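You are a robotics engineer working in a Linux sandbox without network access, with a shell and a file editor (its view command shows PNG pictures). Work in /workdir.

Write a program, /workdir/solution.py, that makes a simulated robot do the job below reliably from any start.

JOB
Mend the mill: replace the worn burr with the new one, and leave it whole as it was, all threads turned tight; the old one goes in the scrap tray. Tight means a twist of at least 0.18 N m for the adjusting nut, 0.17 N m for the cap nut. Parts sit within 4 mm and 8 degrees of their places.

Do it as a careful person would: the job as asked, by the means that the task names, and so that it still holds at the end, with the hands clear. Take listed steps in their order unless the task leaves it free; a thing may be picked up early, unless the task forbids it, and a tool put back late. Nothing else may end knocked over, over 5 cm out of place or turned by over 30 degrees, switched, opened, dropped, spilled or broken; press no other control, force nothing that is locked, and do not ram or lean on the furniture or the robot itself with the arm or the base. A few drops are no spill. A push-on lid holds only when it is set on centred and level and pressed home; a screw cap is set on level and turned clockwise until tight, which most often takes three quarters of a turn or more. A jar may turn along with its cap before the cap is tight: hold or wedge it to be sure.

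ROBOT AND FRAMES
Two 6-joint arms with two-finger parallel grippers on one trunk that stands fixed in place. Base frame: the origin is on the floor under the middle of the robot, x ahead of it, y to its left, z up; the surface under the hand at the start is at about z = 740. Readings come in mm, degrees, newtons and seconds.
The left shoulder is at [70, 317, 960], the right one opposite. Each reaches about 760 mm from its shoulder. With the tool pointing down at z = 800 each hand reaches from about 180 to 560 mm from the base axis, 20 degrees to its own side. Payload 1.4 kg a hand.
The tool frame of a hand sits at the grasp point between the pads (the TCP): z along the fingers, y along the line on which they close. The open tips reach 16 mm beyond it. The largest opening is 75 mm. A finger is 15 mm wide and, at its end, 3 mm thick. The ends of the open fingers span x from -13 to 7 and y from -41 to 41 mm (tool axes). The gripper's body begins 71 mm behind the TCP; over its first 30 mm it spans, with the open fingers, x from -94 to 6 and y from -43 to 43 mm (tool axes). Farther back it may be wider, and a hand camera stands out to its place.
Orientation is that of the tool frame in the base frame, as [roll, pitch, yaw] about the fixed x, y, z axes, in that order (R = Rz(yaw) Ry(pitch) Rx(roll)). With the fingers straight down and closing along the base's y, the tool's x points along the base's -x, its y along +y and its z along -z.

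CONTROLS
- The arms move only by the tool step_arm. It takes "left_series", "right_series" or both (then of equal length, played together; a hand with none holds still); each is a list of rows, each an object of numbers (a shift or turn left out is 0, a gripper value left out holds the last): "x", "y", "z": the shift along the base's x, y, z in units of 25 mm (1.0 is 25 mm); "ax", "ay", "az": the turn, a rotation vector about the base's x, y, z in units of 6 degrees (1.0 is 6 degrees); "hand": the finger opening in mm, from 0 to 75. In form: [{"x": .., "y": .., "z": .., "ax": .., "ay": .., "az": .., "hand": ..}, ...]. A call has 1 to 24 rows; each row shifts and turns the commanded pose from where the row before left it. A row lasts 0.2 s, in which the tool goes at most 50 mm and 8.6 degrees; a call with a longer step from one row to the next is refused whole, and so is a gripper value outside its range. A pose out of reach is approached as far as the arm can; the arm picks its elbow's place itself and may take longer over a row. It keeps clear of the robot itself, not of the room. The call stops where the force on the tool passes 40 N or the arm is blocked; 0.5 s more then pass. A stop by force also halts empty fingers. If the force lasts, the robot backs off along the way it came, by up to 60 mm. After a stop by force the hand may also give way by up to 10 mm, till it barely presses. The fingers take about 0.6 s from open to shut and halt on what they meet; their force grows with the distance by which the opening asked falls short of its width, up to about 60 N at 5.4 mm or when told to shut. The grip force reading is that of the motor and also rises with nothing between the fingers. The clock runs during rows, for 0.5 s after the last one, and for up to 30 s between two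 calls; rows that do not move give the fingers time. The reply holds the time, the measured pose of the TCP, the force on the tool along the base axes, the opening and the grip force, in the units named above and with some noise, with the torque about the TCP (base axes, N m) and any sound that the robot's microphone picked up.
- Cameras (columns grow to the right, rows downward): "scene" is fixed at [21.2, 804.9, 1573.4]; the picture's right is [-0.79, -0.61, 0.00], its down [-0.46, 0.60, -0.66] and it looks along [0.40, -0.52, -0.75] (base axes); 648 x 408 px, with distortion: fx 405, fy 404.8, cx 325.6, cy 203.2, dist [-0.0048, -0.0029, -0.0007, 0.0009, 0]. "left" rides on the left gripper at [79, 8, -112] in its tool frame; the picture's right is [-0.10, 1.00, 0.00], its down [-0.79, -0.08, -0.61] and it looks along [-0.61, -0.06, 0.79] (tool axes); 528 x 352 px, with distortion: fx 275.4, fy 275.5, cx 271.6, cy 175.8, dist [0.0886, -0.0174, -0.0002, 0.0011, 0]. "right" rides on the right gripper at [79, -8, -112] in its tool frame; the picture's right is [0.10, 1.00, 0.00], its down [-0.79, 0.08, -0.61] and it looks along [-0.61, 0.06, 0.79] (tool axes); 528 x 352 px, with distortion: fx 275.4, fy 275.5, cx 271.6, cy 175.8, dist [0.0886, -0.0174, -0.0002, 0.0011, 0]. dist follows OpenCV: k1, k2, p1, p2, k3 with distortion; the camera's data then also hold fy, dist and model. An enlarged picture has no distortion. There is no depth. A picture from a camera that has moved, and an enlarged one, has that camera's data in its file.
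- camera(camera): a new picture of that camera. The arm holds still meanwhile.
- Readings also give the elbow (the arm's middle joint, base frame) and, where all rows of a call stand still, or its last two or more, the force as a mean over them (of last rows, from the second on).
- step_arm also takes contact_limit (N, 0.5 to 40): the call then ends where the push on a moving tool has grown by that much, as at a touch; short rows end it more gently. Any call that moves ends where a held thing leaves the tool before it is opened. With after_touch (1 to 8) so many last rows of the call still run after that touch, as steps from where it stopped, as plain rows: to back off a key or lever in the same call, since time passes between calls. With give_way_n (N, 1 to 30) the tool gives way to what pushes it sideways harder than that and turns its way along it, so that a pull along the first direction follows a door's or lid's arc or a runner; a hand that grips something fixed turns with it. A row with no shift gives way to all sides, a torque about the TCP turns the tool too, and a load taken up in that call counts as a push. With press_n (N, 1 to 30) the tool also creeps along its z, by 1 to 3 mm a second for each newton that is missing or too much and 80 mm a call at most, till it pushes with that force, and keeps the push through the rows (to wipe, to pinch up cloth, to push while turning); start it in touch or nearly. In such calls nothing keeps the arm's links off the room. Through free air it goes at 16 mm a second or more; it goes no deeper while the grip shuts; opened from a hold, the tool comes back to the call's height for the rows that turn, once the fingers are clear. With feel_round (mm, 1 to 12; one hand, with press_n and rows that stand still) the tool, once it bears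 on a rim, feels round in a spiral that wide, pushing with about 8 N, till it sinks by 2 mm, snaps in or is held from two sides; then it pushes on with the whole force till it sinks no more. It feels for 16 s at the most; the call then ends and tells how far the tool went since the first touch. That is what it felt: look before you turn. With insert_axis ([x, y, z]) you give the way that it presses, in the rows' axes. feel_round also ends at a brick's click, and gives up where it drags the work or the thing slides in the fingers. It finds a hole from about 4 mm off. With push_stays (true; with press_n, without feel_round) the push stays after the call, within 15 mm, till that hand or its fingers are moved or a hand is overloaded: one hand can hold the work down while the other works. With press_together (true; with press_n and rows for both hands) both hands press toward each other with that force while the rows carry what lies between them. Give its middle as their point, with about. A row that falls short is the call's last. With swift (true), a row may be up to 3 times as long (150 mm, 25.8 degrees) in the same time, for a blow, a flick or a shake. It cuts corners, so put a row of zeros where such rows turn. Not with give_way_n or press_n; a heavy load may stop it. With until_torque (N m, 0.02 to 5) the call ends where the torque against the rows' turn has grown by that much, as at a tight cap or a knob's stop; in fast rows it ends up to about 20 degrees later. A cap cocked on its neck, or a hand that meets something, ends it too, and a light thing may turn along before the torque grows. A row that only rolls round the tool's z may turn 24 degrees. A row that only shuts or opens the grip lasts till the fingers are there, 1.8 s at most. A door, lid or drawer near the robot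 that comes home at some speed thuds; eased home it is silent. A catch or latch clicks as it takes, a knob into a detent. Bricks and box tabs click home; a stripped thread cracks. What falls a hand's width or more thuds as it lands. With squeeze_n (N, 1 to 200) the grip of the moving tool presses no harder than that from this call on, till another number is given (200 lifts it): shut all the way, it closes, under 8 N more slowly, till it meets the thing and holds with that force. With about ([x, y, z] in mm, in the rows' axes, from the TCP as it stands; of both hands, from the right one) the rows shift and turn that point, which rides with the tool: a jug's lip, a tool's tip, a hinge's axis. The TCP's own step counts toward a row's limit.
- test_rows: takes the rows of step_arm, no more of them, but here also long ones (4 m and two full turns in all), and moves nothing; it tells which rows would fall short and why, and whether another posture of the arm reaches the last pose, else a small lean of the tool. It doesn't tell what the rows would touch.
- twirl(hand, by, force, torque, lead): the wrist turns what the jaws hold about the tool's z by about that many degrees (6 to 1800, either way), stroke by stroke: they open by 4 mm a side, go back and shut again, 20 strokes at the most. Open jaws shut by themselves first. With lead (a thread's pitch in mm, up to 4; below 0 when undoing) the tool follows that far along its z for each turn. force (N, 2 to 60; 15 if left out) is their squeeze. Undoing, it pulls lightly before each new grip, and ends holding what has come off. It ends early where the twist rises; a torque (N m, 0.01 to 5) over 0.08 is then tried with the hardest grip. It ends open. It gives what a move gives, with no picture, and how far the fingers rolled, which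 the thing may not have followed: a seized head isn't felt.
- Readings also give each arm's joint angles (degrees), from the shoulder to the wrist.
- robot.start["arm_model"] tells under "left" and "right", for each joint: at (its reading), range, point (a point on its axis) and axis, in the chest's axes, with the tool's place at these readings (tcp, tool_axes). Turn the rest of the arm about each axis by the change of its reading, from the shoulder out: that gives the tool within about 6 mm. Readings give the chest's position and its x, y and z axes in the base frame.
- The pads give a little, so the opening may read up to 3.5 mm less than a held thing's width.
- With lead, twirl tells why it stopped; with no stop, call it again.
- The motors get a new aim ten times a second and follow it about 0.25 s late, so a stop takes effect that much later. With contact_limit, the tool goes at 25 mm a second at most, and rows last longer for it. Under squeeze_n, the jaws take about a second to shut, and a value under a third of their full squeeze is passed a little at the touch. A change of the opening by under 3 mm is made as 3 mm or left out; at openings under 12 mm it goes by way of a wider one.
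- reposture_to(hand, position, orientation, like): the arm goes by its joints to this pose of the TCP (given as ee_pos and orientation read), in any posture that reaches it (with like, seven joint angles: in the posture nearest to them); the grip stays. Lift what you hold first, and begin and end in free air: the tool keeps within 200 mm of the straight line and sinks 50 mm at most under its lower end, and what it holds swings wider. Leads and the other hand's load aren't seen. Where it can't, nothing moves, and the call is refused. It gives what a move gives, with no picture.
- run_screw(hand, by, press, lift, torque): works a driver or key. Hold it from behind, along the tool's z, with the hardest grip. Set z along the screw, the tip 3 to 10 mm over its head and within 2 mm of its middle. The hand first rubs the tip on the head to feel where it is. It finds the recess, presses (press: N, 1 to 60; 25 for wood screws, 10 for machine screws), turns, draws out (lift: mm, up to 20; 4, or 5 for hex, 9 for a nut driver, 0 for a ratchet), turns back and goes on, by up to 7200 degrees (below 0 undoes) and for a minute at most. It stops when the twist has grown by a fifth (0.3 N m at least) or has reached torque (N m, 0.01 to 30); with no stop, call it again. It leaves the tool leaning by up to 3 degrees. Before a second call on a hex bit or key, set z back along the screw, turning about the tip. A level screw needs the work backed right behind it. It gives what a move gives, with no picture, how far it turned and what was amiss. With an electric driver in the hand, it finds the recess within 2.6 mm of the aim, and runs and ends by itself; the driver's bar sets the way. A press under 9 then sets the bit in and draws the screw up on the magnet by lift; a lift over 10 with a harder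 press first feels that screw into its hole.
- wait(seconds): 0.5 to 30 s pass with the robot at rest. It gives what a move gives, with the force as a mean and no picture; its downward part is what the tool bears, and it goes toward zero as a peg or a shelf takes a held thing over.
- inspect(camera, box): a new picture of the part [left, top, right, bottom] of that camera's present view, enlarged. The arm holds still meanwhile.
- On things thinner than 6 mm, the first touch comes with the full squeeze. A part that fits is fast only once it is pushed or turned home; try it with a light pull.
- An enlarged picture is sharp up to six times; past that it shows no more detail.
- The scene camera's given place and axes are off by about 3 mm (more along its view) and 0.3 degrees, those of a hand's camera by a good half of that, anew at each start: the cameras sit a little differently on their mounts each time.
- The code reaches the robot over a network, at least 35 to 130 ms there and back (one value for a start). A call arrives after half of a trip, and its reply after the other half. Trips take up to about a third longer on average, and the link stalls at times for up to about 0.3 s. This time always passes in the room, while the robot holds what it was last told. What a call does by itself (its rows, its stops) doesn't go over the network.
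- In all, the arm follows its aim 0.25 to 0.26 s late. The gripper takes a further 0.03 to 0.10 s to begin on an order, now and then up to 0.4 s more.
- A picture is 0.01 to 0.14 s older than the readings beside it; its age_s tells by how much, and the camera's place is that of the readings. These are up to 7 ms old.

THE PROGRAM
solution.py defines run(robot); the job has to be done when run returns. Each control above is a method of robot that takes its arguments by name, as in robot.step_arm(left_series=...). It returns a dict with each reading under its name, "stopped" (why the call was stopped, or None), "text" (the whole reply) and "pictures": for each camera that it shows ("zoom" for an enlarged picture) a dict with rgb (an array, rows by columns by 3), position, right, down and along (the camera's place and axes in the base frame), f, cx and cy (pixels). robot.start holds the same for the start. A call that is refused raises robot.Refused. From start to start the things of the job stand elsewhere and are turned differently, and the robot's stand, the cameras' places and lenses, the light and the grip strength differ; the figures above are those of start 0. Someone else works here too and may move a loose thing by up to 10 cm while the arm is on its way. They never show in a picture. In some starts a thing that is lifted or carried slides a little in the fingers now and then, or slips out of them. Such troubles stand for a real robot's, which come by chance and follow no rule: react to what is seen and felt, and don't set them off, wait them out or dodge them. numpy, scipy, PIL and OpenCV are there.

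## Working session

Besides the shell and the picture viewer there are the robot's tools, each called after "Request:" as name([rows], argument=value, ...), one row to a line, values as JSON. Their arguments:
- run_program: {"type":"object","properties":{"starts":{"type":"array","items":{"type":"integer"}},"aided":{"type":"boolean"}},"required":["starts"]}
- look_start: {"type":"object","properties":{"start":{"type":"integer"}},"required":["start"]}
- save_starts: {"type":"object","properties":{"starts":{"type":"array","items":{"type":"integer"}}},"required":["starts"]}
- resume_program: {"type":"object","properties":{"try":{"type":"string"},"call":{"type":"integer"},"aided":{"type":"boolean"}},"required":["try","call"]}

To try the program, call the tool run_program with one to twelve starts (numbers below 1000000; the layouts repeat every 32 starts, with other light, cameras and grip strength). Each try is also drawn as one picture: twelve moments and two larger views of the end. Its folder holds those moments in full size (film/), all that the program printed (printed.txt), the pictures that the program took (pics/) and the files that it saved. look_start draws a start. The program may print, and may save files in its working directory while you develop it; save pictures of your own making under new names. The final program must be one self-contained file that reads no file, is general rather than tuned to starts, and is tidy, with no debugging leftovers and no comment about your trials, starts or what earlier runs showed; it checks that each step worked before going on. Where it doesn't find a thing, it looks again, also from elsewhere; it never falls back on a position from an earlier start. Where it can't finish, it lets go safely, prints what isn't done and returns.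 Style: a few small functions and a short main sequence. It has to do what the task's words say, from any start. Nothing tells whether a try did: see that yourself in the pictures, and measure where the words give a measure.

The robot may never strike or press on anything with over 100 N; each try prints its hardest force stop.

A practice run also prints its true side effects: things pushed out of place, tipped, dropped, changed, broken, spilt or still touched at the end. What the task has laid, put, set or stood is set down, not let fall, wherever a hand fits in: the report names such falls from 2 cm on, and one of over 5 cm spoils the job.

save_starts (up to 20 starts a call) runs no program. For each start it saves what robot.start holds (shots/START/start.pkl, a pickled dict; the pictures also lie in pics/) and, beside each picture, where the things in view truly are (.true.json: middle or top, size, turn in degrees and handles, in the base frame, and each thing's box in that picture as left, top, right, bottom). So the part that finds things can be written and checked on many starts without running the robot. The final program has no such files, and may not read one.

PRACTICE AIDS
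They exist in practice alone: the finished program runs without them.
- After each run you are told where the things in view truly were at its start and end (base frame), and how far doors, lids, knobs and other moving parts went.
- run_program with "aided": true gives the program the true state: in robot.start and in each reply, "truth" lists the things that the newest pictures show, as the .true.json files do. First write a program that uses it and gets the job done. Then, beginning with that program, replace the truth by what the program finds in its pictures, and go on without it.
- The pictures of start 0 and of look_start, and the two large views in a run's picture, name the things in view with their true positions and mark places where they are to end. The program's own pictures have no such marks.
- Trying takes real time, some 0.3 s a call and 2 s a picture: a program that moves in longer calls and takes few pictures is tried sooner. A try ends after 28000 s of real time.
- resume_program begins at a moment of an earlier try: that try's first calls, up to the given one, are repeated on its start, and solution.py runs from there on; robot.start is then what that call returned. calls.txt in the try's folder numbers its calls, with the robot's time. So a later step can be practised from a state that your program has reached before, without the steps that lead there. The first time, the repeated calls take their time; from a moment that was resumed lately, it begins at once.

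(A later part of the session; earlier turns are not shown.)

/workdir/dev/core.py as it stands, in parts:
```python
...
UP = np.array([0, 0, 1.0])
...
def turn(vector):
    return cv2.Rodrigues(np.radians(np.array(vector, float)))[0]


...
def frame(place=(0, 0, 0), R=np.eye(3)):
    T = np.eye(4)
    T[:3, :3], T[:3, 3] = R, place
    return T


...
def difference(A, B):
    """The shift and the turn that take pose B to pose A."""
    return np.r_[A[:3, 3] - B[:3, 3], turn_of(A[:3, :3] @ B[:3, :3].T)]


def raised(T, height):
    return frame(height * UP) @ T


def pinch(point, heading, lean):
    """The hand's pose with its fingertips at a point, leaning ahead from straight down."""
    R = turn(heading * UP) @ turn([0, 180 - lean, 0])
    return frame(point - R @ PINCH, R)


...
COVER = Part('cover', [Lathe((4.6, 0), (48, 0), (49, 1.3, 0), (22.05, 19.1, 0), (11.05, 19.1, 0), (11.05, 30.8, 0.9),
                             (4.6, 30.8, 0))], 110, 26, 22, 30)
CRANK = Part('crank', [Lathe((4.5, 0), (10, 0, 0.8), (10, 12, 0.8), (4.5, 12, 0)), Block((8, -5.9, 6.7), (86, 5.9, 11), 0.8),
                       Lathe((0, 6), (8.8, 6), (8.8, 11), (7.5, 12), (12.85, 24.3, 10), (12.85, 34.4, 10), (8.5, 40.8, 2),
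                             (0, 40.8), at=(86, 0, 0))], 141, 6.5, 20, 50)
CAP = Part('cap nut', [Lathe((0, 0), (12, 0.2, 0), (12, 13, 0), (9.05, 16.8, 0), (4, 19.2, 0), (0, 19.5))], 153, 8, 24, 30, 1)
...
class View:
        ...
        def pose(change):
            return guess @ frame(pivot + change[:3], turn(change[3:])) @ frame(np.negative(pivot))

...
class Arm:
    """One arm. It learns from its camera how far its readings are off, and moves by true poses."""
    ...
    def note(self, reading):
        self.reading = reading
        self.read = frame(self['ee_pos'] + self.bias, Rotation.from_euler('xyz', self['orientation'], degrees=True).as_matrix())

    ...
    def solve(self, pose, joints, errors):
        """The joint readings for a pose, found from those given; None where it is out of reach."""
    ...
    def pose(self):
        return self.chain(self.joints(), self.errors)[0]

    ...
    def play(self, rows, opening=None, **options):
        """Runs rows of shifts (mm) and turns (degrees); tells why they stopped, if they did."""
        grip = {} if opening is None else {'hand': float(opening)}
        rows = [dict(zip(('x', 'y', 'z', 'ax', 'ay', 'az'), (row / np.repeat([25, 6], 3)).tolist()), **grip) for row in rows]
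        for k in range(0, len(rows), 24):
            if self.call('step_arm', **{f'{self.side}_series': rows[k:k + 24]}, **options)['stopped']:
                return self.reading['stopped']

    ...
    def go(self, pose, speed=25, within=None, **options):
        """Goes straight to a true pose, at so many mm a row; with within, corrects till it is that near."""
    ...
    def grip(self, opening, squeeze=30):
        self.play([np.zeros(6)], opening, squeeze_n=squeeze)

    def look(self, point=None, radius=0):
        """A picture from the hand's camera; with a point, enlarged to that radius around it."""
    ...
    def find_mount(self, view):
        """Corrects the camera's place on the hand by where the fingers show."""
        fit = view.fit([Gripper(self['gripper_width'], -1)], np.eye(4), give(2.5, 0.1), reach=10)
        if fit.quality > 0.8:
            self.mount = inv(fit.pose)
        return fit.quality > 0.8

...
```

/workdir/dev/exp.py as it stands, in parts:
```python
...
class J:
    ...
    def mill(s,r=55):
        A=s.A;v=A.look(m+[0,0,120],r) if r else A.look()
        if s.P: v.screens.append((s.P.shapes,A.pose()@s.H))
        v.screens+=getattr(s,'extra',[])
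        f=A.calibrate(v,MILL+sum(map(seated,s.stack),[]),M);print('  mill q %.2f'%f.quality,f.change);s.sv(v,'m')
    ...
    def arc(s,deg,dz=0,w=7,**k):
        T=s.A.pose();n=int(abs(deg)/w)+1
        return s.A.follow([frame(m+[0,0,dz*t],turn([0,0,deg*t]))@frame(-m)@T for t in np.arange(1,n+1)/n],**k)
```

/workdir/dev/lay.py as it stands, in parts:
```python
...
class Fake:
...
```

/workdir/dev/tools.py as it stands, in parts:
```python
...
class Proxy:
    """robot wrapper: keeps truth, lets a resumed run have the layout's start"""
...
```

View /tmp/m.png

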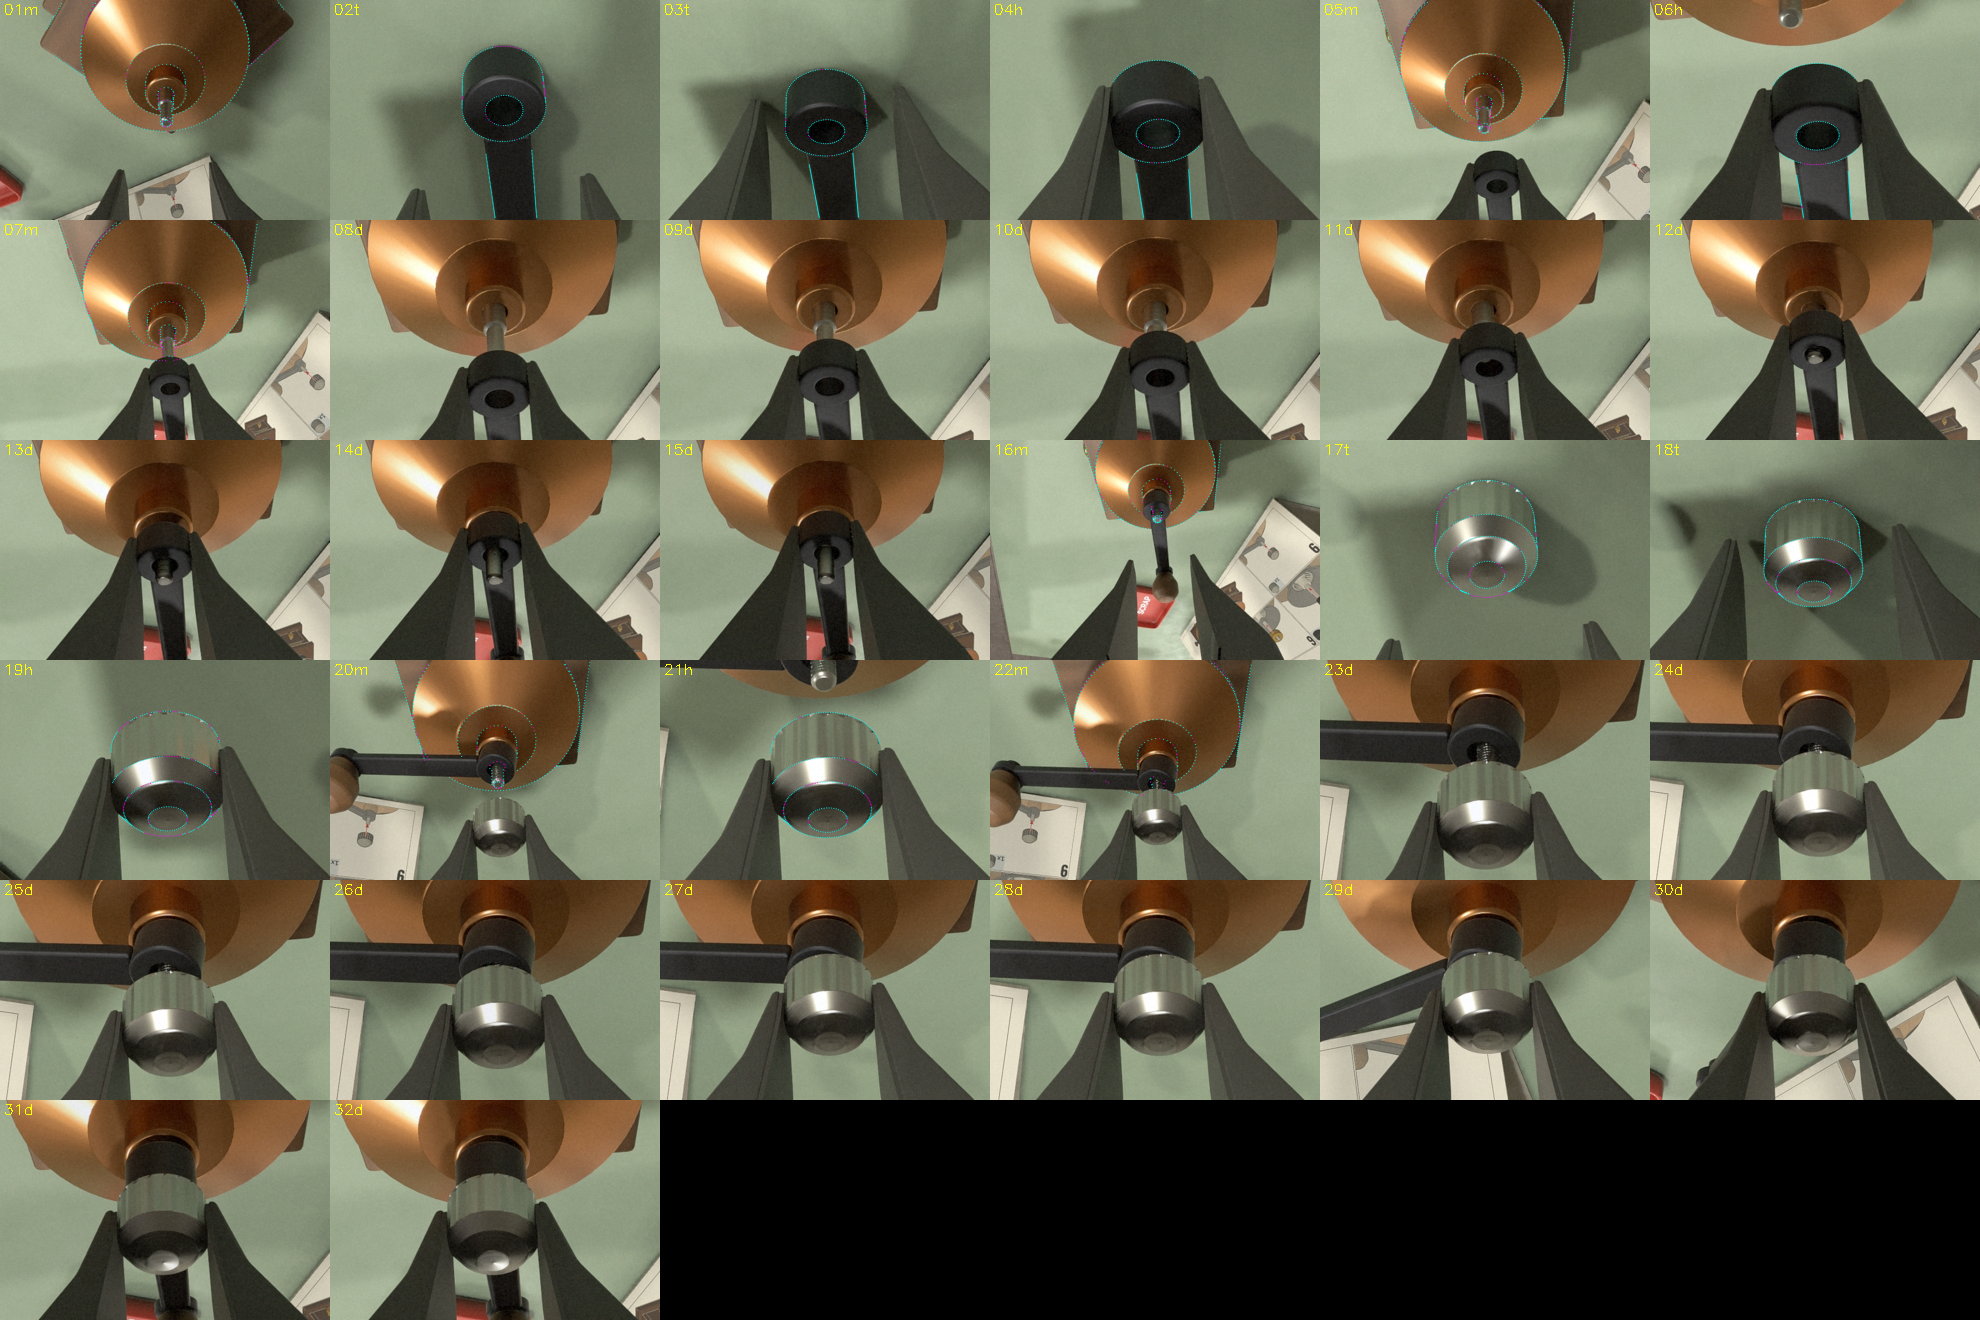

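```bash
cd /workdir; cat > solution.py <<'E'
import sys;sys.path.insert(0,'/workdir/dev')
from exp import *
def run(robot):
    j=J(robot);A=j.A;robot=j.robot
    j.stack=[COVER];P=CAP
    A.grip(36)
    z=158.3
    for k in range(26):
        A.go(pinch(m+[0,0,z+P.hold],y0+50,15),within=1.0,opening=P.width+10)
        j.extra=[(CRANK.shapes,raised(M,141)),(CAP.shapes,raised(M,z))]
        if k%6==0: j.mill(70);A.go(pinch(m+[0,0,z+P.hold],y0+50,15),within=1.0,opening=P.width+10)
        elif k>10: A.look(m+[0,0,150],100)
        A.grip(0,30);t0=A['wrist_torque'];T0=A.pose()
        st=j.arc(-100,-100/360,w=7,until_torque=0.15)
        d=difference(A.pose(),T0);z+=d[5]/360
        print(k,'turned %.0f z %.1f'%(d[5],z),t0[2],A['wrist_torque'][2],A['contact_force'],A['gripper_width'],'#',robot.n,robot.tr('cap nut'),robot.tr('crank handle'),robot.tr('coffee mill')[:2])
        if st and z<154.5: break
        A.grip(P.width+10)
    A.grip(36)
    A.go(pinch(m+[0,0,153+P.hold-1],y0+40,15),within=1.0,opening=P.width+10)
    A.grip(0,200);T0=A.pose();last=T0;print('#',robot.n)
    for k in range(22):
        N=frame(m,turn([0,0,-3]))@frame(-m)@last
        A.play([difference(N,last)]+[np.zeros(6)]*2);last=N
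        d=difference(A.pose(),T0)
        A.look(m+[0,0,150],100) if k%2==0 else None
        print(k,'cmd',-3*(k+1),'turned',d[5].round(1),A['wrist_torque'],A['contact_force'],A['gripper_width'],A['finger_force'],robot.tr('cap nut')[:2],robot.tr('crank handle')[:3],robot.tr('coffee mill')[:2])
    A.grip(44)
E
```

```text
(no output)
```

Request:
resume_program(try="022_start14", call=1614, aided=true)

```text
start 14: the program ran to its end; ended at 2059 s after 167 calls; force stops 0; side effects: none; picture: runs/023_start14/film.png
truly, at the start (base frame, mm): coffee mill middle [427.0, 182.0, 822.0], turned -64.0 degrees; grounds drawer middle [412.0, 175.0, 772.0], turned -64.0 degrees; burr middle [417.0, 31.0, 753.0], turned -149.0 degrees; copper hopper cover middle [427.0, 182.0, 865.0], turned -64.0 degrees; crank handle middle [446.0, 142.0, 901.0], turned -64.0 degrees; cap nut middle [427.0, 182.0, 903.0], turned -64.0 degrees; scrap top [524.0, -142.0, 744.0], turned 93.0 degrees; scrap tray middle [524.0, -142.0, 751.0], turned 93.0 degrees; leaflet middle [731.0, -34.0, 873.0], turned -83.0 degrees
truly, at the end (base frame, mm): coffee mill middle [427.0, 182.0, 822.0], turned -64.0 degrees; grounds drawer middle [413.0, 175.0, 772.0], turned -64.0 degrees; copper hopper cover middle [427.0, 182.0, 865.0], turned -64.0 degrees; crank handle middle [446.0, 142.0, 901.0], turned -64.0 degrees; cap nut middle [427.0, 182.0, 903.0], turned -71.0 degrees; worn burr middle [304.0, 257.0, 753.0], turned -46.0 degrees; scrap top [524.0, -142.0, 744.0], turned 93.0 degrees; scrap tray middle [524.0, -142.0, 751.0], turned 93.0 degrees; leaflet middle [731.0, -34.0, 873.0], turned -83.0 degrees
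([427.0, 182.0, 822.0], -64.0)
7 cmd -24 turned -21.7 [0.19 0.02 0.42] [ 0.4 -1.6  1.2] 22.6 56.0 ([427.0, 182.0, 903.0], -64.0) ([447.0, 142.0, 901.0], -64.0, 0) ([427.0, 182.0, 822.0], -64.0)
8 cmd -27 turned -24.5 [0.17 0.03 0.42] [ 0.4 -0.2  0.2] 22.6 55.9 ([427.0, 182.0, 903.0], -65.0) ([447.0, 142.0, 901.0], -64.0, 0) ([427.0, 182.0, 822.0], -64.0)
9 cmd -30 turned -27.2 [0.13 0.04 0.46] [ 0.7 -1.7  1.2] 22.6 56.2 ([427.0, 182.0, 903.0], -66.0) ([447.0, 142.0, 901.0], -64.0, 0) ([427.0, 182.0, 822.0], -64.0)
10 cmd -33 turned -30.5 [0.21 0.04 0.45] [ 1.7 -1.9  0.3] 22.8 56.1 ([427.0, 182.0, 903.0], -66.0) ([447.0, 142.0, 901.0], -64.0, 0) ([427.0, 182.0, 822.0], -64.0)
11 cmd -36 turned -33.9 [ 0.19 -0.05  0.43] [-1.3 -1.5 -0.8] 22.8 56.0 ([427.0, 182.0, 903.0], -66.0) ([447.0, 142.0, 901.0], -64.0, 0) ([427.0, 182.0, 822.0], -64.0)
12 cmd -39 turned -36.9 [0.31 0.08 0.36] [ 1.3 -3.1  0.7] 22.8 56.2 ([427.0, 182.0, 903.0], -67.0) ([446.0, 142.0, 901.0], -64.0, 0) ([427.0, 182.0, 822.0], -64.0)
13 cmd -42 turned -40.6 [0.19 0.   0.29] [ 3.4 -2.4  0.6] 22.8 56.2 ([427.0, 182.0, 903.0], -67.0) ([446.0, 142.0, 901.0], -64.0, 0) ([427.0, 182.0, 822.0], -64.0)
14 cmd -45 turned -43.7 [0.19 0.06 0.26] [ 2.  -2.5  1.4] 22.6 55.9 ([427.0, 182.0, 903.0], -67.0) ([446.0, 142.0, 901.0], -64.0, 0) ([427.0, 182.0, 822.0], -64.0)
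15 cmd -48 turned -46.8 [ 0.22 -0.08  0.25] [ 0.5 -1.6  0.1] 22.6 55.7 ([427.0, 182.0, 903.0], -67.0) ([446.0, 142.0, 901.0], -64.0, 0) ([427.0, 182.0, 822.0], -64.0)
16 cmd -51 turned -50.1 [0.15 0.01 0.19] [ 1.  -1.4 -0.5] 22.4 56.0 ([427.0, 182.0, 903.0], -67.0) ([446.0, 142.0, 901.0], -64.0, 0) ([427.0, 182.0, 822.0], -64.0)
17 cmd -54 turned -52.6 [ 0.1  -0.14  0.3 ] [ 1.1 -1.7  0.9] 22.4 56.1 ([427.0, 182.0, 903.0], -67.0) ([446.0, 142.0, 901.0], -64.0, 0) ([427.0, 182.0, 822.0], -64.0)
18 cmd -57 turned -54.9 [0.17 0.01 0.36] [ 0.1 -0.5 -0.2] 22.4 56.2 ([427.0, 182.0, 903.0], -68.0) ([446.0, 142.0, 901.0], -64.0, 0) ([427.0, 182.0, 822.0], -64.0)
19 cmd -60 turned -57.5 [0.16 0.08 0.5 ] [ 2.1 -2.6  0.3] 22.4 55.9 ([427.0, 182.0, 903.0], -68.0) ([446.0, 142.0, 901.0], -64.0, 0) ([427.0, 182.0, 822.0], -64.0)
20 cmd -63 turned -59.9 [0.16 0.03 0.54] [-2.1 -1.5  0.5] 22.4 56.2 ([427.0, 182.0, 903.0], -70.0) ([446.0, 142.0, 901.0], -64.0, 0) ([427.0, 182.0, 822.0], -64.0)
21 cmd -66 turned -63.0 [ 0.24 -0.01  0.55] [ 0.9 -3.1  2.4] 22.4 56.6 ([427.0, 182.0, 903.0], -71.0) ([446.0, 142.0, 901.0], -64.0, 0) ([427.0, 182.0, 822.0], -64.0)
```

```bash
cd /workdir; cat runs/023_start14/printed.txt | sed 's/\.0\b//g' | cut -c1-220; tail -2 runs/023_start14/calls.txt
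```

```text
  mill q 0.81 [ 1.15 -0.46  0.01  0.04  0.34 -0.11]
0 turned -99 z 158 -0.02 0.04 [-4.   0.8 -0.3] 23 # 12 ([427, 182, 908], 137, 0, [898, 918]) ([448, 140, 896], -63, 10, [866, 925]) ([427, 182, 822], -64)
1 turned -99 z 157.7 -0.04 0.1 [-6.5  2.   1. ] 22.6 # 16 ([427, 182, 908], 38, 0, [898, 918]) ([448, 140, 895], -63, 10, [866, 925]) ([427, 182, 822], -64)
2 turned -100 z 157.5 -0.01 0.11 [-4.4  0.6 -0.5] 22.8 # 20 ([427, 182, 908], -61, 0, [898, 917]) ([449, 141, 895], -62, 11, [865, 926]) ([427, 182, 822], -64)
3 turned -100 z 157.2 -0.03 0.09 [-4.8  0.9  0.5] 23.2 # 25 ([427, 182, 907], -161, 0, [898, 917]) ([450, 141, 895], -60, 11, [865, 926]) ([427, 182, 822], -64)
4 turned -99 z 156.9 -0.02 0.07 [-7.3  0.7 -0.2] 23.2 # 30 ([427, 182, 907], 100, 0, [897, 917]) ([452, 142, 895], -58, 11, [865, 926]) ([427, 182, 822], -64)
5 turned -99 z 156.6 -0.06 0.09 [ 1.1 -2.7  1.5] 22.8 # 35 ([427, 182, 907], 2, 0, [897, 917]) ([452, 142, 895], -58, 11, [865, 926]) ([427, 182, 822], -64)
  mill q 0.82 [-0.02  0.14 -0.07 -0.01  0.03  0.07]
6 turned -99 z 156.4 0.01 0.07 [ 3.1 -1.   0.9] 22.8 # 43 ([427, 182, 907], -98, 0, [897, 916]) ([451, 142, 895], -58, 11, [865, 926]) ([427, 182, 822], -64)
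7 turned -100 z 156.1 -0.02 0.07 [-3.4  1.5  1.2] 23.2 # 47 ([427, 182, 906], 162, 0, [896, 916]) ([451, 142, 895], -58, 10, [866, 925]) ([427, 182, 822], -64)
8 turned -100 z 155.8 0.01 0.1 [-7.3  1.8  0. ] 23.2 # 52 ([427, 182, 906], 62, 0, [896, 916]) ([451, 142, 896], -58, 10, [866, 925]) ([427, 182, 822], -64)
9 turned -100 z 155.5 -0.01 0.08 [-7.8  1.8  0.1] 22.8 # 56 ([427, 182, 906], -36, 0, [896, 915]) ([451, 142, 896], -59, 9, [866, 925]) ([427, 182, 822], -64)
10 turned -99 z 155.3 -0.01 0.1 [ 2.3 -2.   1.3] 22.8 # 63 ([427, 182, 905], -136, 0, [896, 915]) ([451, 142, 896], -58, 9, [867, 925]) ([427, 182, 822], -64)
11 turned -100 z 155 0 0.09 [-2.9  0.6 -0.1] 23 # 69 ([427, 182, 905], 124, 0, [895, 915]) ([451, 142, 896], -59, 8, [869, 924]) ([427, 182, 822], -64)
  mill q 0.81 [ 0.03 -0.03  0.1  -0.    0.    0.02]
12 turned -99 z 154.7 -0.07 0.11 [ 0.9 -1.  -0.7] 23.2 # 76 ([427, 182, 905], 25, 0, [895, 915]) ([450, 142, 897], -60, 7, [870, 924]) ([427, 182, 822], -64)
13 turned -100 z 154.4 -0.03 0.13 [-6.1  1.5  0.8] 22.8 # 82 ([427, 182, 905], -74, 0, [895, 914]) ([449, 142, 898], -62, 6, [871, 924]) ([427, 182, 822], -64)
14 turned -100 z 154.2 -0.03 0.1 [-2.   0.   0.1] 22.6 # 87 ([427, 182, 904], -174, 0, [895, 914]) ([449, 142, 898], -62, 5, [873, 924]) ([427, 182, 822], -64)
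15 turned -100 z 153.9 -0.01 0.11 [-5.1  0.6 -0.4] 23.2 # 93 ([427, 182, 904], 87, 0, [894, 914]) ([448, 142, 899], -63, 4, [874, 924]) ([427, 182, 822], -64)
16 turned -100 z 153.6 0.02 0.11 [-0.4 -0.3  0.8] 23.2 # 101 ([427, 182, 904], -13, 0, [894, 914]) ([448, 142, 899], -63, 3, [876, 923]) ([427, 182, 822], -64)
17 turned -100 z 153.3 0.01 0.13 [-9.6  0.6  0.4] 22.8 # 107 ([427, 182, 903], -111, 0, [894, 913]) ([448, 142, 900], -63, 3, [877, 923]) ([427, 182, 822], -64)
  mill q 0.80 [-0.2   0.17 -0.13  0.01 -0.    0.07]
18 turned -100 z 153 0.04 0.07 [ 5.  -1.4  0.1] 22.6 # 118 ([427, 182, 903], 148, 0, [893, 913]) ([447, 142, 901], -64, 2, [879, 923]) ([427, 182, 822], -64)
19 turned -99 z 152.8 -0.02 0.11 [-2.8  0.3  0. ] 22.8 # 124 ([427, 182, 903], 49, 0, [893, 913]) ([447, 142, 901], -64, 1, [880, 922]) ([427, 182, 822], -64)
   STOP stopped in row 15 (left hand): the torque grew by the amount asked; the commanded pose is now the measured one
20 turned -93 z 152.5 0.02 -0.1 [2.  0.2 0.2] 23.2 # 129 ([427, 182, 903], -44, 0, [893, 912]) ([447, 142, 901], -64, 0, [881, 922]) ([427, 182, 822], -64)
# 133
0 cmd -3 turned -2.1 [0.01 0.1  0.15] [-0.9  0.2  1.1] 22.6 55.3 ([427, 182, 903], -46) ([447, 142, 901], -64, 0) ([427, 182, 822], -64)
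1 cmd -6 turned -4.7 [0.11 0.05 0.2 ] [ 1.1 -1.3  2.5] 22.6 56.2 ([427, 182, 903], -48) ([447, 142, 901], -64, 0) ([427, 182, 822], -64)
2 cmd -9 turned -7.6 [0.13 0.01 0.22] [ 2.6 -1.4  1. ] 22.4 56 ([427, 182, 903], -51) ([447, 142, 901], -64, 0) ([427, 182, 822], -64)
3 cmd -12 turned -10.5 [-0.02 -0.09  0.24] [ 1.1 -1.3  2. ] 22.4 55.4 ([427, 182, 903], -54) ([447, 142, 901], -64, 0) ([427, 182, 822], -64)
4 cmd -15 turned -13.4 [0.05 0.   0.26] [ 1.2 -1.3  1.5] 22.6 55.4 ([427, 182, 903], -57) ([447, 142, 901], -64, 0) ([427, 182, 822], -64)
5 cmd -18 turned -16 [-0.03  0.04  0.33] [ 1.5 -2.2  1.2] 22.6 56 ([427, 182, 903], -59) ([447, 142, 901], -64, 0) ([427, 182, 822], -64)
6 cmd -21 turned -18.7 [0.06 0.02 0.4 ] [ 1.3 -1.3  1.2] 22.6 56 ([427, 182, 903], -62) ([447, 142, 901], -64, 0) ([427, 182, 822], -64)
7 cmd -24 turned -21.7 [0.19 0.02 0.42] [ 0.4 -1.6  1.2] 22.6 56 ([427, 182, 903], -64) ([447, 142, 901], -64, 0) ([427, 182, 822], -64)
8 cmd -27 turned -24.5 [0.17 0.03 0.42] [ 0.4 -0.2  0.2] 22.6 55.9 ([427, 182, 903], -65) ([447, 142, 901], -64, 0) ([427, 182, 822], -64)
9 cmd -30 turned -27.2 [0.13 0.04 0.46] [ 0.7 -1.7  1.2] 22.6 56.2 ([427, 182, 903], -66) ([447, 142, 901], -64, 0) ([427, 182, 822], -64)
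10 cmd -33 turned -30.5 [0.21 0.04 0.45] [ 1.7 -1.9  0.3] 22.8 56.1 ([427, 182, 903], -66) ([447, 142, 901], -64, 0) ([427, 182, 822], -64)
11 cmd -36 turned -33.9 [ 0.19 -0.05  0.43] [-1.3 -1.5 -0.8] 22.8 56 ([427, 182, 903], -66) ([447, 142, 901], -64, 0) ([427, 182, 822], -64)
12 cmd -39 turned -36.9 [0.31 0.08 0.36] [ 1.3 -3.1  0.7] 22.8 56.2 ([427, 182, 903], -67) ([446, 142, 901], -64, 0) ([427, 182, 822], -64)
13 cmd -42 turned -40.6 [0.19 0.   0.29] [ 3.4 -2.4  0.6] 22.8 56.2 ([427, 182, 903], -67) ([446, 142, 901], -64, 0) ([427, 182, 822], -64)
14 cmd -45 turned -43.7 [0.19 0.06 0.26] [ 2.  -2.5  1.4] 22.6 55.9 ([427, 182, 903], -67) ([446, 142, 901], -64, 0) ([427, 182, 822], -64)
15 cmd -48 turned -46.8 [ 0.22 -0.08  0.25] [ 0.5 -1.6  0.1] 22.6 55.7 ([427, 182, 903], -67) ([446, 142, 901], -64, 0) ([427, 182, 822], -64)
16 cmd -51 turned -50.1 [0.15 0.01 0.19] [ 1.  -1.4 -0.5] 22.4 56 ([427, 182, 903], -67) ([446, 142, 901], -64, 0) ([427, 182, 822], -64)
17 cmd -54 turned -52.6 [ 0.1  -0.14  0.3 ] [ 1.1 -1.7  0.9] 22.4 56.1 ([427, 182, 903], -67) ([446, 142, 901], -64, 0) ([427, 182, 822], -64)
18 cmd -57 turned -54.9 [0.17 0.01 0.36] [ 0.1 -0.5 -0.2] 22.4 56.2 ([427, 182, 903], -68) ([446, 142, 901], -64, 0) ([427, 182, 822], -64)
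19 cmd -60 turned -57.5 [0.16 0.08 0.5 ] [ 2.1 -2.6  0.3] 22.4 55.9 ([427, 182, 903], -68) ([446, 142, 901], -64, 0) ([427, 182, 822], -64)
20 cmd -63 turned -59.9 [0.16 0.03 0.54] [-2.1 -1.5  0.5] 22.4 56.2 ([427, 182, 903], -70) ([446, 142, 901], -64, 0) ([427, 182, 822], -64)
21 cmd -66 turned -63 [ 0.24 -0.01  0.55] [ 0.9 -3.1  2.4] 22.4 56.6 ([427, 182, 903], -71) ([446, 142, 901], -64, 0) ([427, 182, 822], -64)
1780 2058.3 s step_arm
1781 2059.3 s step_arm
```

```bash
cd /workdir; cat > /tmp/r.py <<'E'
import sys;sys.path.insert(0,'/workdir/dev')
from core import *;from tools import *;from lay import *
import time
A=Arm(Fake(14),'left');print(A.range,A.zero,A.points,A.axes,A.tool,sep='\n')
Z=np.zeros(18)
def ik(r,z,lean,dh=0,b=0):
    p=np.array([60,300,0])+turn([0,0,b])@[r,0,z];g=A.zero.copy();g[0]=b
    q=A.solve(pinch(p,b+dh,lean),g,Z);return q
for r,z,l in((260,1000,0),(260,1000,-10),(260,1000,-20),(260,1040,0),(220,1000,-10),(300,1000,-10),(300,965,-20),(240,965,30),(240,965,45),(300,746,30),(260,746,25),(260,746,15),(200,761,0)): print(r,z,l,ik(r,z,l))
for l in(15,20,25,30,40,45,50,55):
    o=[]
    for z in(761,801,900,935,965):
        r=400
        while ik(r+4,z,l) is not None: r+=4
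        o.append((r,ik(r-8,z,l)[2].round()))
    print(l,o)
for r in(560,600,620,630,640,650,660,670,680):print(r,ik(r,761,45))
E
python3 /tmp/r.py | sed 's/np.float64//g'
```

```text
[[-148.  173.]
 [ -88.  118.]
 [   2.  175.]
 [ -88.   88.]
 [   2.  178.]
 [-118.  118.]]
[-0.24 26.87 93.32 59.76 89.69 -0.25]
[[  59.9  300.   919. ]
 [  79.9  300.1  959.9]
 [ 199.2  300.6 1195.4]
 [ 441.2  301.6 1124.1]
 [ 480.7  301.8 1050.1]
 [ 441.3  301.4 1014.8]]
[[ 0.    0.   -1.  ]
 [-0.    1.    0.  ]
 [-0.    1.    0.  ]
 [-0.    1.    0.  ]
 [ 1.    0.    0.  ]
 [-0.    0.01  1.  ]]
[[ -1.     0.     0.   397.4 ]
 [ -0.     1.    -0.01 300.7 ]
 [ -0.    -0.01  -1.   883.7 ]
 [  0.     0.     0.     1.  ]]
260 1000 0 [ 0.    7.23 89.59 83.19 90.01 -0.01]
260 1000 -10 [ 0.   16.76 80.58 92.67 90.01 -0.01]
260 1000 -20 [  0.    26.14  71.86 102.    90.01  -0.01]
260 1040 0 [ 0.    9.11 78.13 92.76 90.01 -0.01]
220 1000 -10 [ 0.    7.68 91.68 90.65 90.01 -0.01]
300 1000 -10 [ 0.   26.7  66.75 96.55 90.01 -0.01]
300 965 -20 [ 0.   36.07 64.54 99.4  90.01 -0.01]
240 965 30 [ -0.   -27.14 128.53  48.61  90.    -0.01]
240 965 45 [ -0.   -42.69 141.85  35.85  90.    -0.01]
300 746 30 [  0.    17.34 149.83 -17.17  90.    -0.01]
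260 746 25 [ -0.    12.61 153.97 -11.58  90.    -0.01]
260 746 15 [  0.    17.29 143.22   4.5   90.    -0.01]
200 761 0 [  0.    15.59 140.93  23.48  90.01  -0.01]
15 [(556, (34.0)), (548, (37.0)), (520, (35.0)), (504, (34.0)), (488, (34.0))]
20 [(576, (37.0)), (572, (35.0)), (544, (34.0)), (528, (34.0)), (512, (34.0))]
25 [(600, (35.0)), (592, (38.0)), (568, (34.0)), (552, (34.0)), (536, (34.0))]
30 [(620, (37.0)), (616, (36.0)), (592, (33.0)), (576, (35.0)), (560, (36.0))]
40 [(664, (35.0)), (660, (35.0)), (636, (37.0)), (624, (36.0)), (612, (34.0))]
45 [(680, (38.0)), (680, (36.0)), (660, (36.0)), (648, (35.0)), (636, (34.0))]
50 [(700, (36.0)), (700, (34.0)), (680, (37.0)), (672, (34.0)), (660, (34.0))]
55 [(716, (36.0)), (716, (36.0)), (700, (38.0)), (692, (36.0)), (680, (37.0))]
560 [ 0.   49.09 94.8  -8.88 90.   -0.01]
600 [ 0.   56.39 79.96 -1.34 90.   -0.01]
620 [ 0.   60.63 71.32  3.05 90.   -0.01]
630 [ 0.   62.99 66.53  5.49 90.   -0.01]
640 [ 0.   65.57 61.29  8.15 90.   -0.01]
650 [ 0.   68.44 55.43 11.13 90.   -0.01]
660 [ 0.   71.77 48.66 14.58 90.   -0.01]
670 [ 0.   75.88 40.28 18.84 90.   -0.01]
680 [ 0.   82.09 27.61 25.31 90.   -0.01]
```

```bash
cd /workdir; cat > solution.py <<'E'
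import sys;sys.path.insert(0,'/workdir/dev')
from core import *;from tools import *
def post(A,b): return pinch(A.points[0]*[1,1,0]+turn(A.sign*b*UP)@[260,0,1000],A.sign*b,6)
def run(robot):
    robot=Proxy(robot);out=[]
    arms=[Arm(robot,s) for s in('left','right')]
    for A in arms:
        A.find_mount(A.wide);A.note(robot.last or robot.start)
        A.go(raised(A.pose(),60));A.go(post(A,45),speed=45)
    for A in arms:
        A.note(robot.last)
        for b in(45,12,-20,-50):
            A.go(post(A,b),speed=45);r=A.reading;v=A.look()
            out.append(dict(side=A.side,b=b,pic=v.picture,reading={k:x for k,x in r.items() if k!='pictures'}))
        A.go(post(A,45),speed=45)
    A=arms[0];A.note(robot.last);F=[]
    for d in np.r_[np.eye(3),-np.eye(3)][[0,3,1,4,2,5]]:
        A.play([np.r_[d*5,0,0,0]]*5+[np.zeros(6)]*3);F.append(np.r_[A['contact_force'],A['wrist_torque']])
    for d in(1,-1):
        A.play([np.r_[0,0,0,0,0,d*5]]*4+[np.zeros(6)]*3);F.append(np.r_[A['contact_force'],A['wrist_torque']])
    F=np.array(F);print('friction',F[0,0]-F[1,0],F[2,1]-F[3,1],F[4,2]-F[5,2],F[6,5]-F[7,5],F[6,5]+F[7,5])
    pickle.dump(dict(start=robot.start,views=out,truth=robot.truth),open('survey.pkl','wb'))
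E
```

```text
(no output)
```

Request:
run_program(starts=[0,1,2,3,4,5,6,7,8,9,10,11], aided=true)

```text
start 0: the program ran to its end; ended at 41 s after 30 calls; force stops 0; side effects: none; picture: runs/024_start0/film.png
truly, at the start (base frame, mm): coffee mill middle [532.0, 335.0, 822.0], turned -116.0 degrees; grounds drawer middle [518.0, 341.0, 772.0], turned -116.0 degrees; burr middle [497.0, 75.0, 753.0], turned -159.0 degrees; copper hopper cover middle [532.0, 335.0, 865.0], turned -116.0 degrees; crank handle middle [513.0, 294.0, 901.0], turned -116.0 degrees; cap nut middle [532.0, 335.0, 903.0], turned -116.0 degrees; scrap top [540.0, -60.0, 744.0], turned -90.0 degrees; scrap tray middle [540.0, -60.0, 751.0], turned -90.0 degrees
truly, at the end (base frame, mm): coffee mill middle [532.0, 335.0, 822.0], turned -116.0 degrees; grounds drawer middle [518.0, 341.0, 772.0], turned -116.0 degrees; burr middle [497.0, 75.0, 753.0], turned -159.0 degrees; scrap top [540.0, -60.0, 744.0], turned -90.0 degrees
friction -2.5 -3.5999999999999996 -1.5 -0.14 0.0

start 1: the program ran to its end; ended at 43 s after 30 calls; force stops 0; side effects: none; picture: runs/024_start1/film.png
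truly, at the start (base frame, mm): coffee mill middle [492.0, 304.0, 822.0], turned -60.0 degrees; grounds drawer middle [479.0, 296.0, 772.0], turned -60.0 degrees; burr middle [580.0, 158.0, 753.0], turned -161.0 degrees; copper hopper cover middle [492.0, 304.0, 865.0], turned -60.0 degrees; crank handle middle [515.0, 265.0, 901.0], turned -60.0 degrees; cap nut middle [492.0, 304.0, 903.0], turned -60.0 degrees; scrap top [497.0, -36.0, 744.0], turned 100.0 degrees; scrap tray middle [497.0, -36.0, 751.0], turned 100.0 degrees
truly, at the end (base frame, mm): coffee mill middle [492.0, 304.0, 822.0], turned -60.0 degrees; grounds drawer middle [479.0, 296.0, 772.0], turned -60.0 degrees; burr middle [580.0, 158.0, 753.0], turned -161.0 degrees; copper hopper cover middle [492.0, 304.0, 865.0], turned -60.0 degrees; crank handle middle [515.0, 265.0, 901.0], turned -60.0 degrees; cap nut middle [492.0, 304.0, 903.0], turned -60.0 degrees; scrap top [497.0, -36.0, 744.0], turned 100.0 degrees
friction -2.8 -3.0 -2.8 0.0 -0.02

start 2: the program ran to its end; ended at 41 s after 30 calls; force stops 0; side effects: none; picture: runs/024_start2/film.png
truly, at the start (base frame, mm): coffee mill middle [497.0, 345.0, 822.0], turned -89.0 degrees; grounds drawer middle [481.0, 345.0, 772.0], turned -89.0 degrees; burr middle [398.0, 133.0, 753.0], turned -102.0 degrees; copper hopper cover middle [497.0, 345.0, 865.0], turned -89.0 degrees; crank handle middle [497.0, 301.0, 901.0], turned -89.0 degrees; cap nut middle [497.0, 345.0, 903.0], turned -89.0 degrees; scrap top [555.0, 97.0, 744.0], turned -70.0 degrees
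truly, at the end (base frame, mm): coffee mill middle [497.0, 345.0, 822.0], turned -89.0 degrees; grounds drawer middle [481.0, 345.0, 772.0], turned -89.0 degrees; burr middle [398.0, 133.0, 753.0], turned -102.0 degrees; copper hopper cover middle [497.0, 345.0, 865.0], turned -89.0 degrees; crank handle middle [497.0, 301.0, 901.0], turned -89.0 degrees; cap nut middle [497.0, 345.0, 903.0], turned -89.0 degrees; scrap top [555.0, 97.0, 744.0], turned -70.0 degrees
friction -3.3 -2.5 -2.0 -0.09 -0.010000000000000002

start 3: the program ran to its end; ended at 43 s after 30 calls; force stops 0; side effects: none; picture: runs/024_start3/film.png
truly, at the start (base frame, mm): coffee mill middle [463.0, 99.0, 822.0], turned -86.0 degrees; grounds drawer middle [447.0, 98.0, 772.0], turned -86.0 degrees; burr middle [651.0, 38.0, 753.0], turned 40.0 degrees; copper hopper cover middle [463.0, 99.0, 865.0], turned -86.0 degrees; crank handle middle [465.0, 55.0, 901.0], turned -86.0 degrees; cap nut middle [463.0, 99.0, 903.0], turned -86.0 degrees; scrap top [590.0, -110.0, 744.0], turned -90.0 degrees; scrap tray middle [590.0, -110.0, 751.0], turned -90.0 degrees; leaflet middle [837.0, 285.0, 873.0], turned -88.0 degrees
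truly, at the end (base frame, mm): coffee mill middle [463.0, 99.0, 822.0], turned -86.0 degrees; grounds drawer middle [447.0, 98.0, 772.0], turned -86.0 degrees; burr middle [651.0, 38.0, 753.0], turned 40.0 degrees; copper hopper cover middle [463.0, 99.0, 865.0], turned -86.0 degrees; crank handle middle [465.0, 55.0, 901.0], turned -86.0 degrees; cap nut middle [463.0, 99.0, 903.0], turned -86.0 degrees; scrap top [590.0, -110.0, 744.0], turned -90.0 degrees
friction -3.5999999999999996 -3.6 -3.7 -0.06 -0.02

start 4: the program ran to its end; ended at 42 s after 30 calls; force stops 0; side effects: none; picture: runs/024_start4/film.png
truly, at the start (base frame, mm): coffee mill middle [496.0, 192.0, 822.0], turned -80.0 degrees; grounds drawer middle [481.0, 189.0, 772.0], turned -80.0 degrees; burr middle [515.0, 19.0, 753.0], turned -91.0 degrees; copper hopper cover middle [496.0, 192.0, 865.0], turned -80.0 degrees; crank handle middle [504.0, 149.0, 901.0], turned -80.0 degrees; cap nut middle [496.0, 192.0, 903.0], turned -80.0 degrees; scrap top [491.0, -97.0, 744.0], turned -30.0 degrees; scrap tray middle [491.0, -97.0, 751.0], turned -30.0 degrees
truly, at the end (base frame, mm): coffee mill middle [496.0, 192.0, 822.0], turned -80.0 degrees; grounds drawer middle [481.0, 189.0, 772.0], turned -80.0 degrees; burr middle [515.0, 19.0, 753.0], turned -91.0 degrees; copper hopper cover middle [496.0, 192.0, 865.0], turned -80.0 degrees; crank handle middle [504.0, 149.0, 901.0], turned -80.0 degrees; cap nut middle [496.0, 192.0, 903.0], turned -80.0 degrees; scrap top [491.0, -97.0, 744.0], turned -30.0 degrees
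friction -4.1 -3.8 -1.2999999999999998 -0.04 0.0

start 5: the program ran to its end; ended at 43 s after 30 calls; force stops 0; side effects: none; picture: runs/024_start5/film.png
truly, at the start (base frame, mm): coffee mill middle [515.0, 297.0, 822.0], turned -160.0 degrees; grounds drawer middle [509.0, 312.0, 772.0], turned -160.0 degrees; burr middle [571.0, 128.0, 753.0], turned -144.0 degrees; copper hopper cover middle [515.0, 297.0, 865.0], turned -160.0 degrees; crank handle middle [473.0, 282.0, 901.0], turned -160.0 degrees; cap nut middle [515.0, 297.0, 903.0], turned -160.0 degrees; scrap top [452.0, -3.0, 744.0], turned -132.0 degrees; scrap tray middle [452.0, -3.0, 751.0], turned -132.0 degrees
truly, at the end (base frame, mm): coffee mill middle [515.0, 297.0, 822.0], turned -160.0 degrees; grounds drawer middle [509.0, 312.0, 772.0], turned -160.0 degrees; burr middle [571.0, 128.0, 753.0], turned -144.0 degrees; copper hopper cover middle [515.0, 297.0, 865.0], turned -160.0 degrees; crank handle middle [473.0, 282.0, 901.0], turned -160.0 degrees; scrap top [452.0, -3.0, 744.0], turned -132.0 degrees
friction -3.7 -2.7 -2.4 -0.05 0.05

start 6: the program ran to its end; ended at 43 s after 30 calls; force stops 0; side effects: none; picture: runs/024_start6/film.png
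truly, at the start (base frame, mm): coffee mill middle [413.0, 55.0, 822.0], turned -107.0 degrees; grounds drawer middle [397.0, 60.0, 772.0], turned -107.0 degrees; copper hopper cover middle [413.0, 55.0, 865.0], turned -107.0 degrees; crank handle middle [400.0, 13.0, 901.0], turned -107.0 degrees; cap nut middle [413.0, 55.0, 903.0], turned -107.0 degrees; scrap top [528.0, -135.0, 744.0], turned -81.0 degrees; scrap tray middle [528.0, -135.0, 751.0], turned -81.0 degrees
truly, at the end (base frame, mm): coffee mill middle [413.0, 55.0, 822.0], turned -107.0 degrees; grounds drawer middle [397.0, 60.0, 772.0], turned -107.0 degrees; burr middle [539.0, 143.0, 753.0], turned 55.0 degrees; copper hopper cover middle [413.0, 55.0, 865.0], turned -107.0 degrees; crank handle middle [400.0, 13.0, 901.0], turned -107.0 degrees; cap nut middle [413.0, 55.0, 903.0], turned -107.0 degrees; scrap top [528.0, -135.0, 744.0], turned -81.0 degrees
friction -3.0 -3.1 -2.0 -0.04 0.0

start 7: the program ran to its end; ended at 42 s after 30 calls; force stops 0; side effects: none; picture: runs/024_start7/film.png
truly, at the start (base frame, mm): coffee mill middle [369.0, 86.0, 822.0], turned -86.0 degrees; grounds drawer middle [353.0, 85.0, 772.0], turned -86.0 degrees; burr middle [519.0, 156.0, 753.0], turned 35.0 degrees; copper hopper cover middle [369.0, 86.0, 865.0], turned -86.0 degrees; crank handle middle [373.0, 41.0, 901.0], turned -86.0 degrees; cap nut middle [369.0, 86.0, 903.0], turned -86.0 degrees; scrap top [489.0, -146.0, 744.0], turned -90.0 degrees; scrap tray middle [489.0, -146.0, 751.0], turned -90.0 degrees; leaflet middle [723.0, 64.0, 873.0], turned -104.0 degrees
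truly, at the end (base frame, mm): coffee mill middle [369.0, 86.0, 822.0], turned -86.0 degrees; grounds drawer middle [353.0, 85.0, 772.0], turned -86.0 degrees; burr middle [519.0, 156.0, 753.0], turned 35.0 degrees; copper hopper cover middle [369.0, 86.0, 865.0], turned -86.0 degrees; crank handle middle [373.0, 41.0, 901.0], turned -86.0 degrees; cap nut middle [369.0, 86.0, 903.0], turned -86.0 degrees; scrap top [489.0, -146.0, 744.0], turned -90.0 degrees
friction -3.0 -3.0999999999999996 -2.6 -0.06 -0.02

start 8: the program ran to its end; ended at 42 s after 30 calls; force stops 0; side effects: none; picture: runs/024_start8/film.png
truly, at the start (base frame, mm): coffee mill middle [418.0, 47.0, 822.0], turned -84.0 degrees; burr middle [455.0, -77.0, 753.0], turned -49.0 degrees; copper hopper cover middle [418.0, 48.0, 865.0], turned -84.0 degrees; crank handle middle [423.0, 3.0, 901.0], turned -84.0 degrees; cap nut middle [418.0, 47.0, 903.0], turned -84.0 degrees; scrap top [490.0, -210.0, 744.0], turned -90.0 degrees; scrap tray middle [490.0, -210.0, 751.0], turned -90.0 degrees; leaflet middle [716.0, 95.0, 873.0], turned -100.0 degrees
truly, at the end (base frame, mm): coffee mill middle [418.0, 47.0, 822.0], turned -84.0 degrees; grounds drawer middle [402.0, 46.0, 772.0], turned -84.0 degrees; burr middle [455.0, -77.0, 753.0], turned -49.0 degrees; copper hopper cover middle [418.0, 48.0, 865.0], turned -84.0 degrees; crank handle middle [423.0, 3.0, 901.0], turned -84.0 degrees; cap nut middle [418.0, 47.0, 903.0], turned -84.0 degrees; scrap top [490.0, -210.0, 744.0], turned -90.0 degrees
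friction -3.2 -2.2 -4.0 -0.07 0.010000000000000002

start 9: the program ran to its end; ended at 43 s after 30 calls; force stops 0; side effects: none; picture: runs/024_start9/film.png
truly, at the start (base frame, mm): coffee mill middle [340.0, -66.0, 822.0], turned -114.0 degrees; grounds drawer middle [325.0, -59.0, 772.0], turned -114.0 degrees; burr middle [454.0, -131.0, 753.0], turned 11.0 degrees; copper hopper cover middle [340.0, -66.0, 865.0], turned -114.0 degrees; crank handle middle [321.0, -106.0, 901.0], turned -114.0 degrees; cap nut middle [340.0, -66.0, 903.0], turned -114.0 degrees; scrap top [233.0, -389.0, 744.0], turned -135.0 degrees; scrap tray middle [233.0, -389.0, 751.0], turned -135.0 degrees; leaflet middle [667.0, -253.0, 873.0], turned -127.0 degrees
truly, at the end (base frame, mm): coffee mill middle [340.0, -66.0, 822.0], turned -114.0 degrees; grounds drawer middle [325.0, -59.0, 772.0], turned -114.0 degrees; burr middle [454.0, -131.0, 753.0], turned 11.0 degrees; copper hopper cover middle [340.0, -66.0, 865.0], turned -114.0 degrees; crank handle middle [321.0, -106.0, 901.0], turned -114.0 degrees; cap nut middle [340.0, -66.0, 903.0], turned -114.0 degrees; scrap top [233.0, -389.0, 744.0], turned -135.0 degrees; scrap tray middle [233.0, -389.0, 751.0], turned -135.0 degrees
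friction -3.5 -4.2 -2.8 -0.02 0.0

start 10: the program ran to its end; ended at 43 s after 30 calls; force stops 0; side effects: none; picture: runs/024_start10/film.png
truly, at the start (base frame, mm): coffee mill middle [363.0, 167.0, 822.0], turned -71.0 degrees; grounds drawer middle [348.0, 162.0, 772.0], turned -71.0 degrees; burr middle [486.0, 218.0, 753.0], turned 178.0 degrees; copper hopper cover middle [363.0, 167.0, 865.0], turned -71.0 degrees; crank handle middle [378.0, 125.0, 901.0], turned -71.0 degrees; cap nut middle [363.0, 167.0, 903.0], turned -71.0 degrees; leaflet middle [684.0, 150.0, 873.0], turned -92.0 degrees; scrap tray middle [361.0, 1.0, 751.0], turned 2.0 degrees
truly, at the end (base frame, mm): coffee mill middle [363.0, 167.0, 822.0], turned -71.0 degrees; grounds drawer middle [348.0, 162.0, 772.0], turned -71.0 degrees; burr middle [486.0, 218.0, 753.0], turned 178.0 degrees; copper hopper cover middle [363.0, 167.0, 865.0], turned -71.0 degrees; crank handle middle [378.0, 125.0, 901.0], turned -71.0 degrees; cap nut middle [363.0, 167.0, 903.0], turned -71.0 degrees; scrap top [361.0, 1.0, 744.0], turned 2.0 degrees
friction -3.4 -4.0 -2.3 -0.04 -0.019999999999999997

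start 11: the program ran to its end; ended at 42 s after 30 calls; force stops 0; side effects: none; picture: runs/024_start11/film.png
truly, at the start (base frame, mm): coffee mill middle [410.0, 240.0, 822.0], turned -81.0 degrees; grounds drawer middle [395.0, 237.0, 772.0], turned -81.0 degrees; burr middle [259.0, -79.0, 753.0], turned -16.0 degrees; copper hopper cover middle [410.0, 240.0, 865.0], turned -81.0 degrees; crank handle middle [418.0, 196.0, 901.0], turned -81.0 degrees; cap nut middle [410.0, 240.0, 903.0], turned -81.0 degrees; scrap top [447.0, -19.0, 744.0], turned -20.0 degrees; scrap tray middle [447.0, -19.0, 751.0], turned -20.0 degrees; leaflet middle [657.0, 169.0, 873.0], turned -88.0 degrees
truly, at the end (base frame, mm): coffee mill middle [410.0, 240.0, 822.0], turned -81.0 degrees; grounds drawer middle [395.0, 237.0, 772.0], turned -81.0 degrees; burr middle [259.0, -79.0, 753.0], turned -16.0 degrees; copper hopper cover middle [410.0, 240.0, 865.0], turned -81.0 degrees; crank handle middle [418.0, 196.0, 901.0], turned -81.0 degrees; cap nut middle [410.0, 240.0, 903.0], turned -81.0 degrees; scrap top [447.0, -19.0, 744.0], turned -20.0 degrees
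friction -3.3 -3.3 -3.2 -0.03 -0.03
```

```bash
cd /workdir; ls runs; cat runs/024*/printed.txt
```

```text
003_start13
004_start14
005_start22
005_start3
006_start14
006_start21
006_start7
007_start14
008_start14
009_start14
010_start14
011_start14
012_start14
013_start14
014_start14
015_start14
016_start14
017_start14
018_start14
019_start14
020_start14
021_start14
022_start14
023_start14
024_start0
024_start1
024_start10
024_start11
024_start2
024_start3
024_start4
024_start5
024_start6
024_start7
024_start8
024_start9
friction -2.5 -3.5999999999999996 -1.5 -0.14 0.0
friction -2.8 -3.0 -2.8 0.0 -0.02
friction -3.4 -4.0 -2.3 -0.04 -0.019999999999999997
friction -3.3 -3.3 -3.2 -0.03 -0.03
friction -3.3 -2.5 -2.0 -0.09 -0.010000000000000002
friction -3.5999999999999996 -3.6 -3.7 -0.06 -0.02
friction -4.1 -3.8 -1.2999999999999998 -0.04 0.0
friction -3.7 -2.7 -2.4 -0.05 0.05
friction -3.0 -3.1 -2.0 -0.04 0.0
friction -3.0 -3.0999999999999996 -2.6 -0.06 -0.02
friction -3.2 -2.2 -4.0 -0.07 0.010000000000000002
friction -3.5 -4.2 -2.8 -0.02 0.0
```

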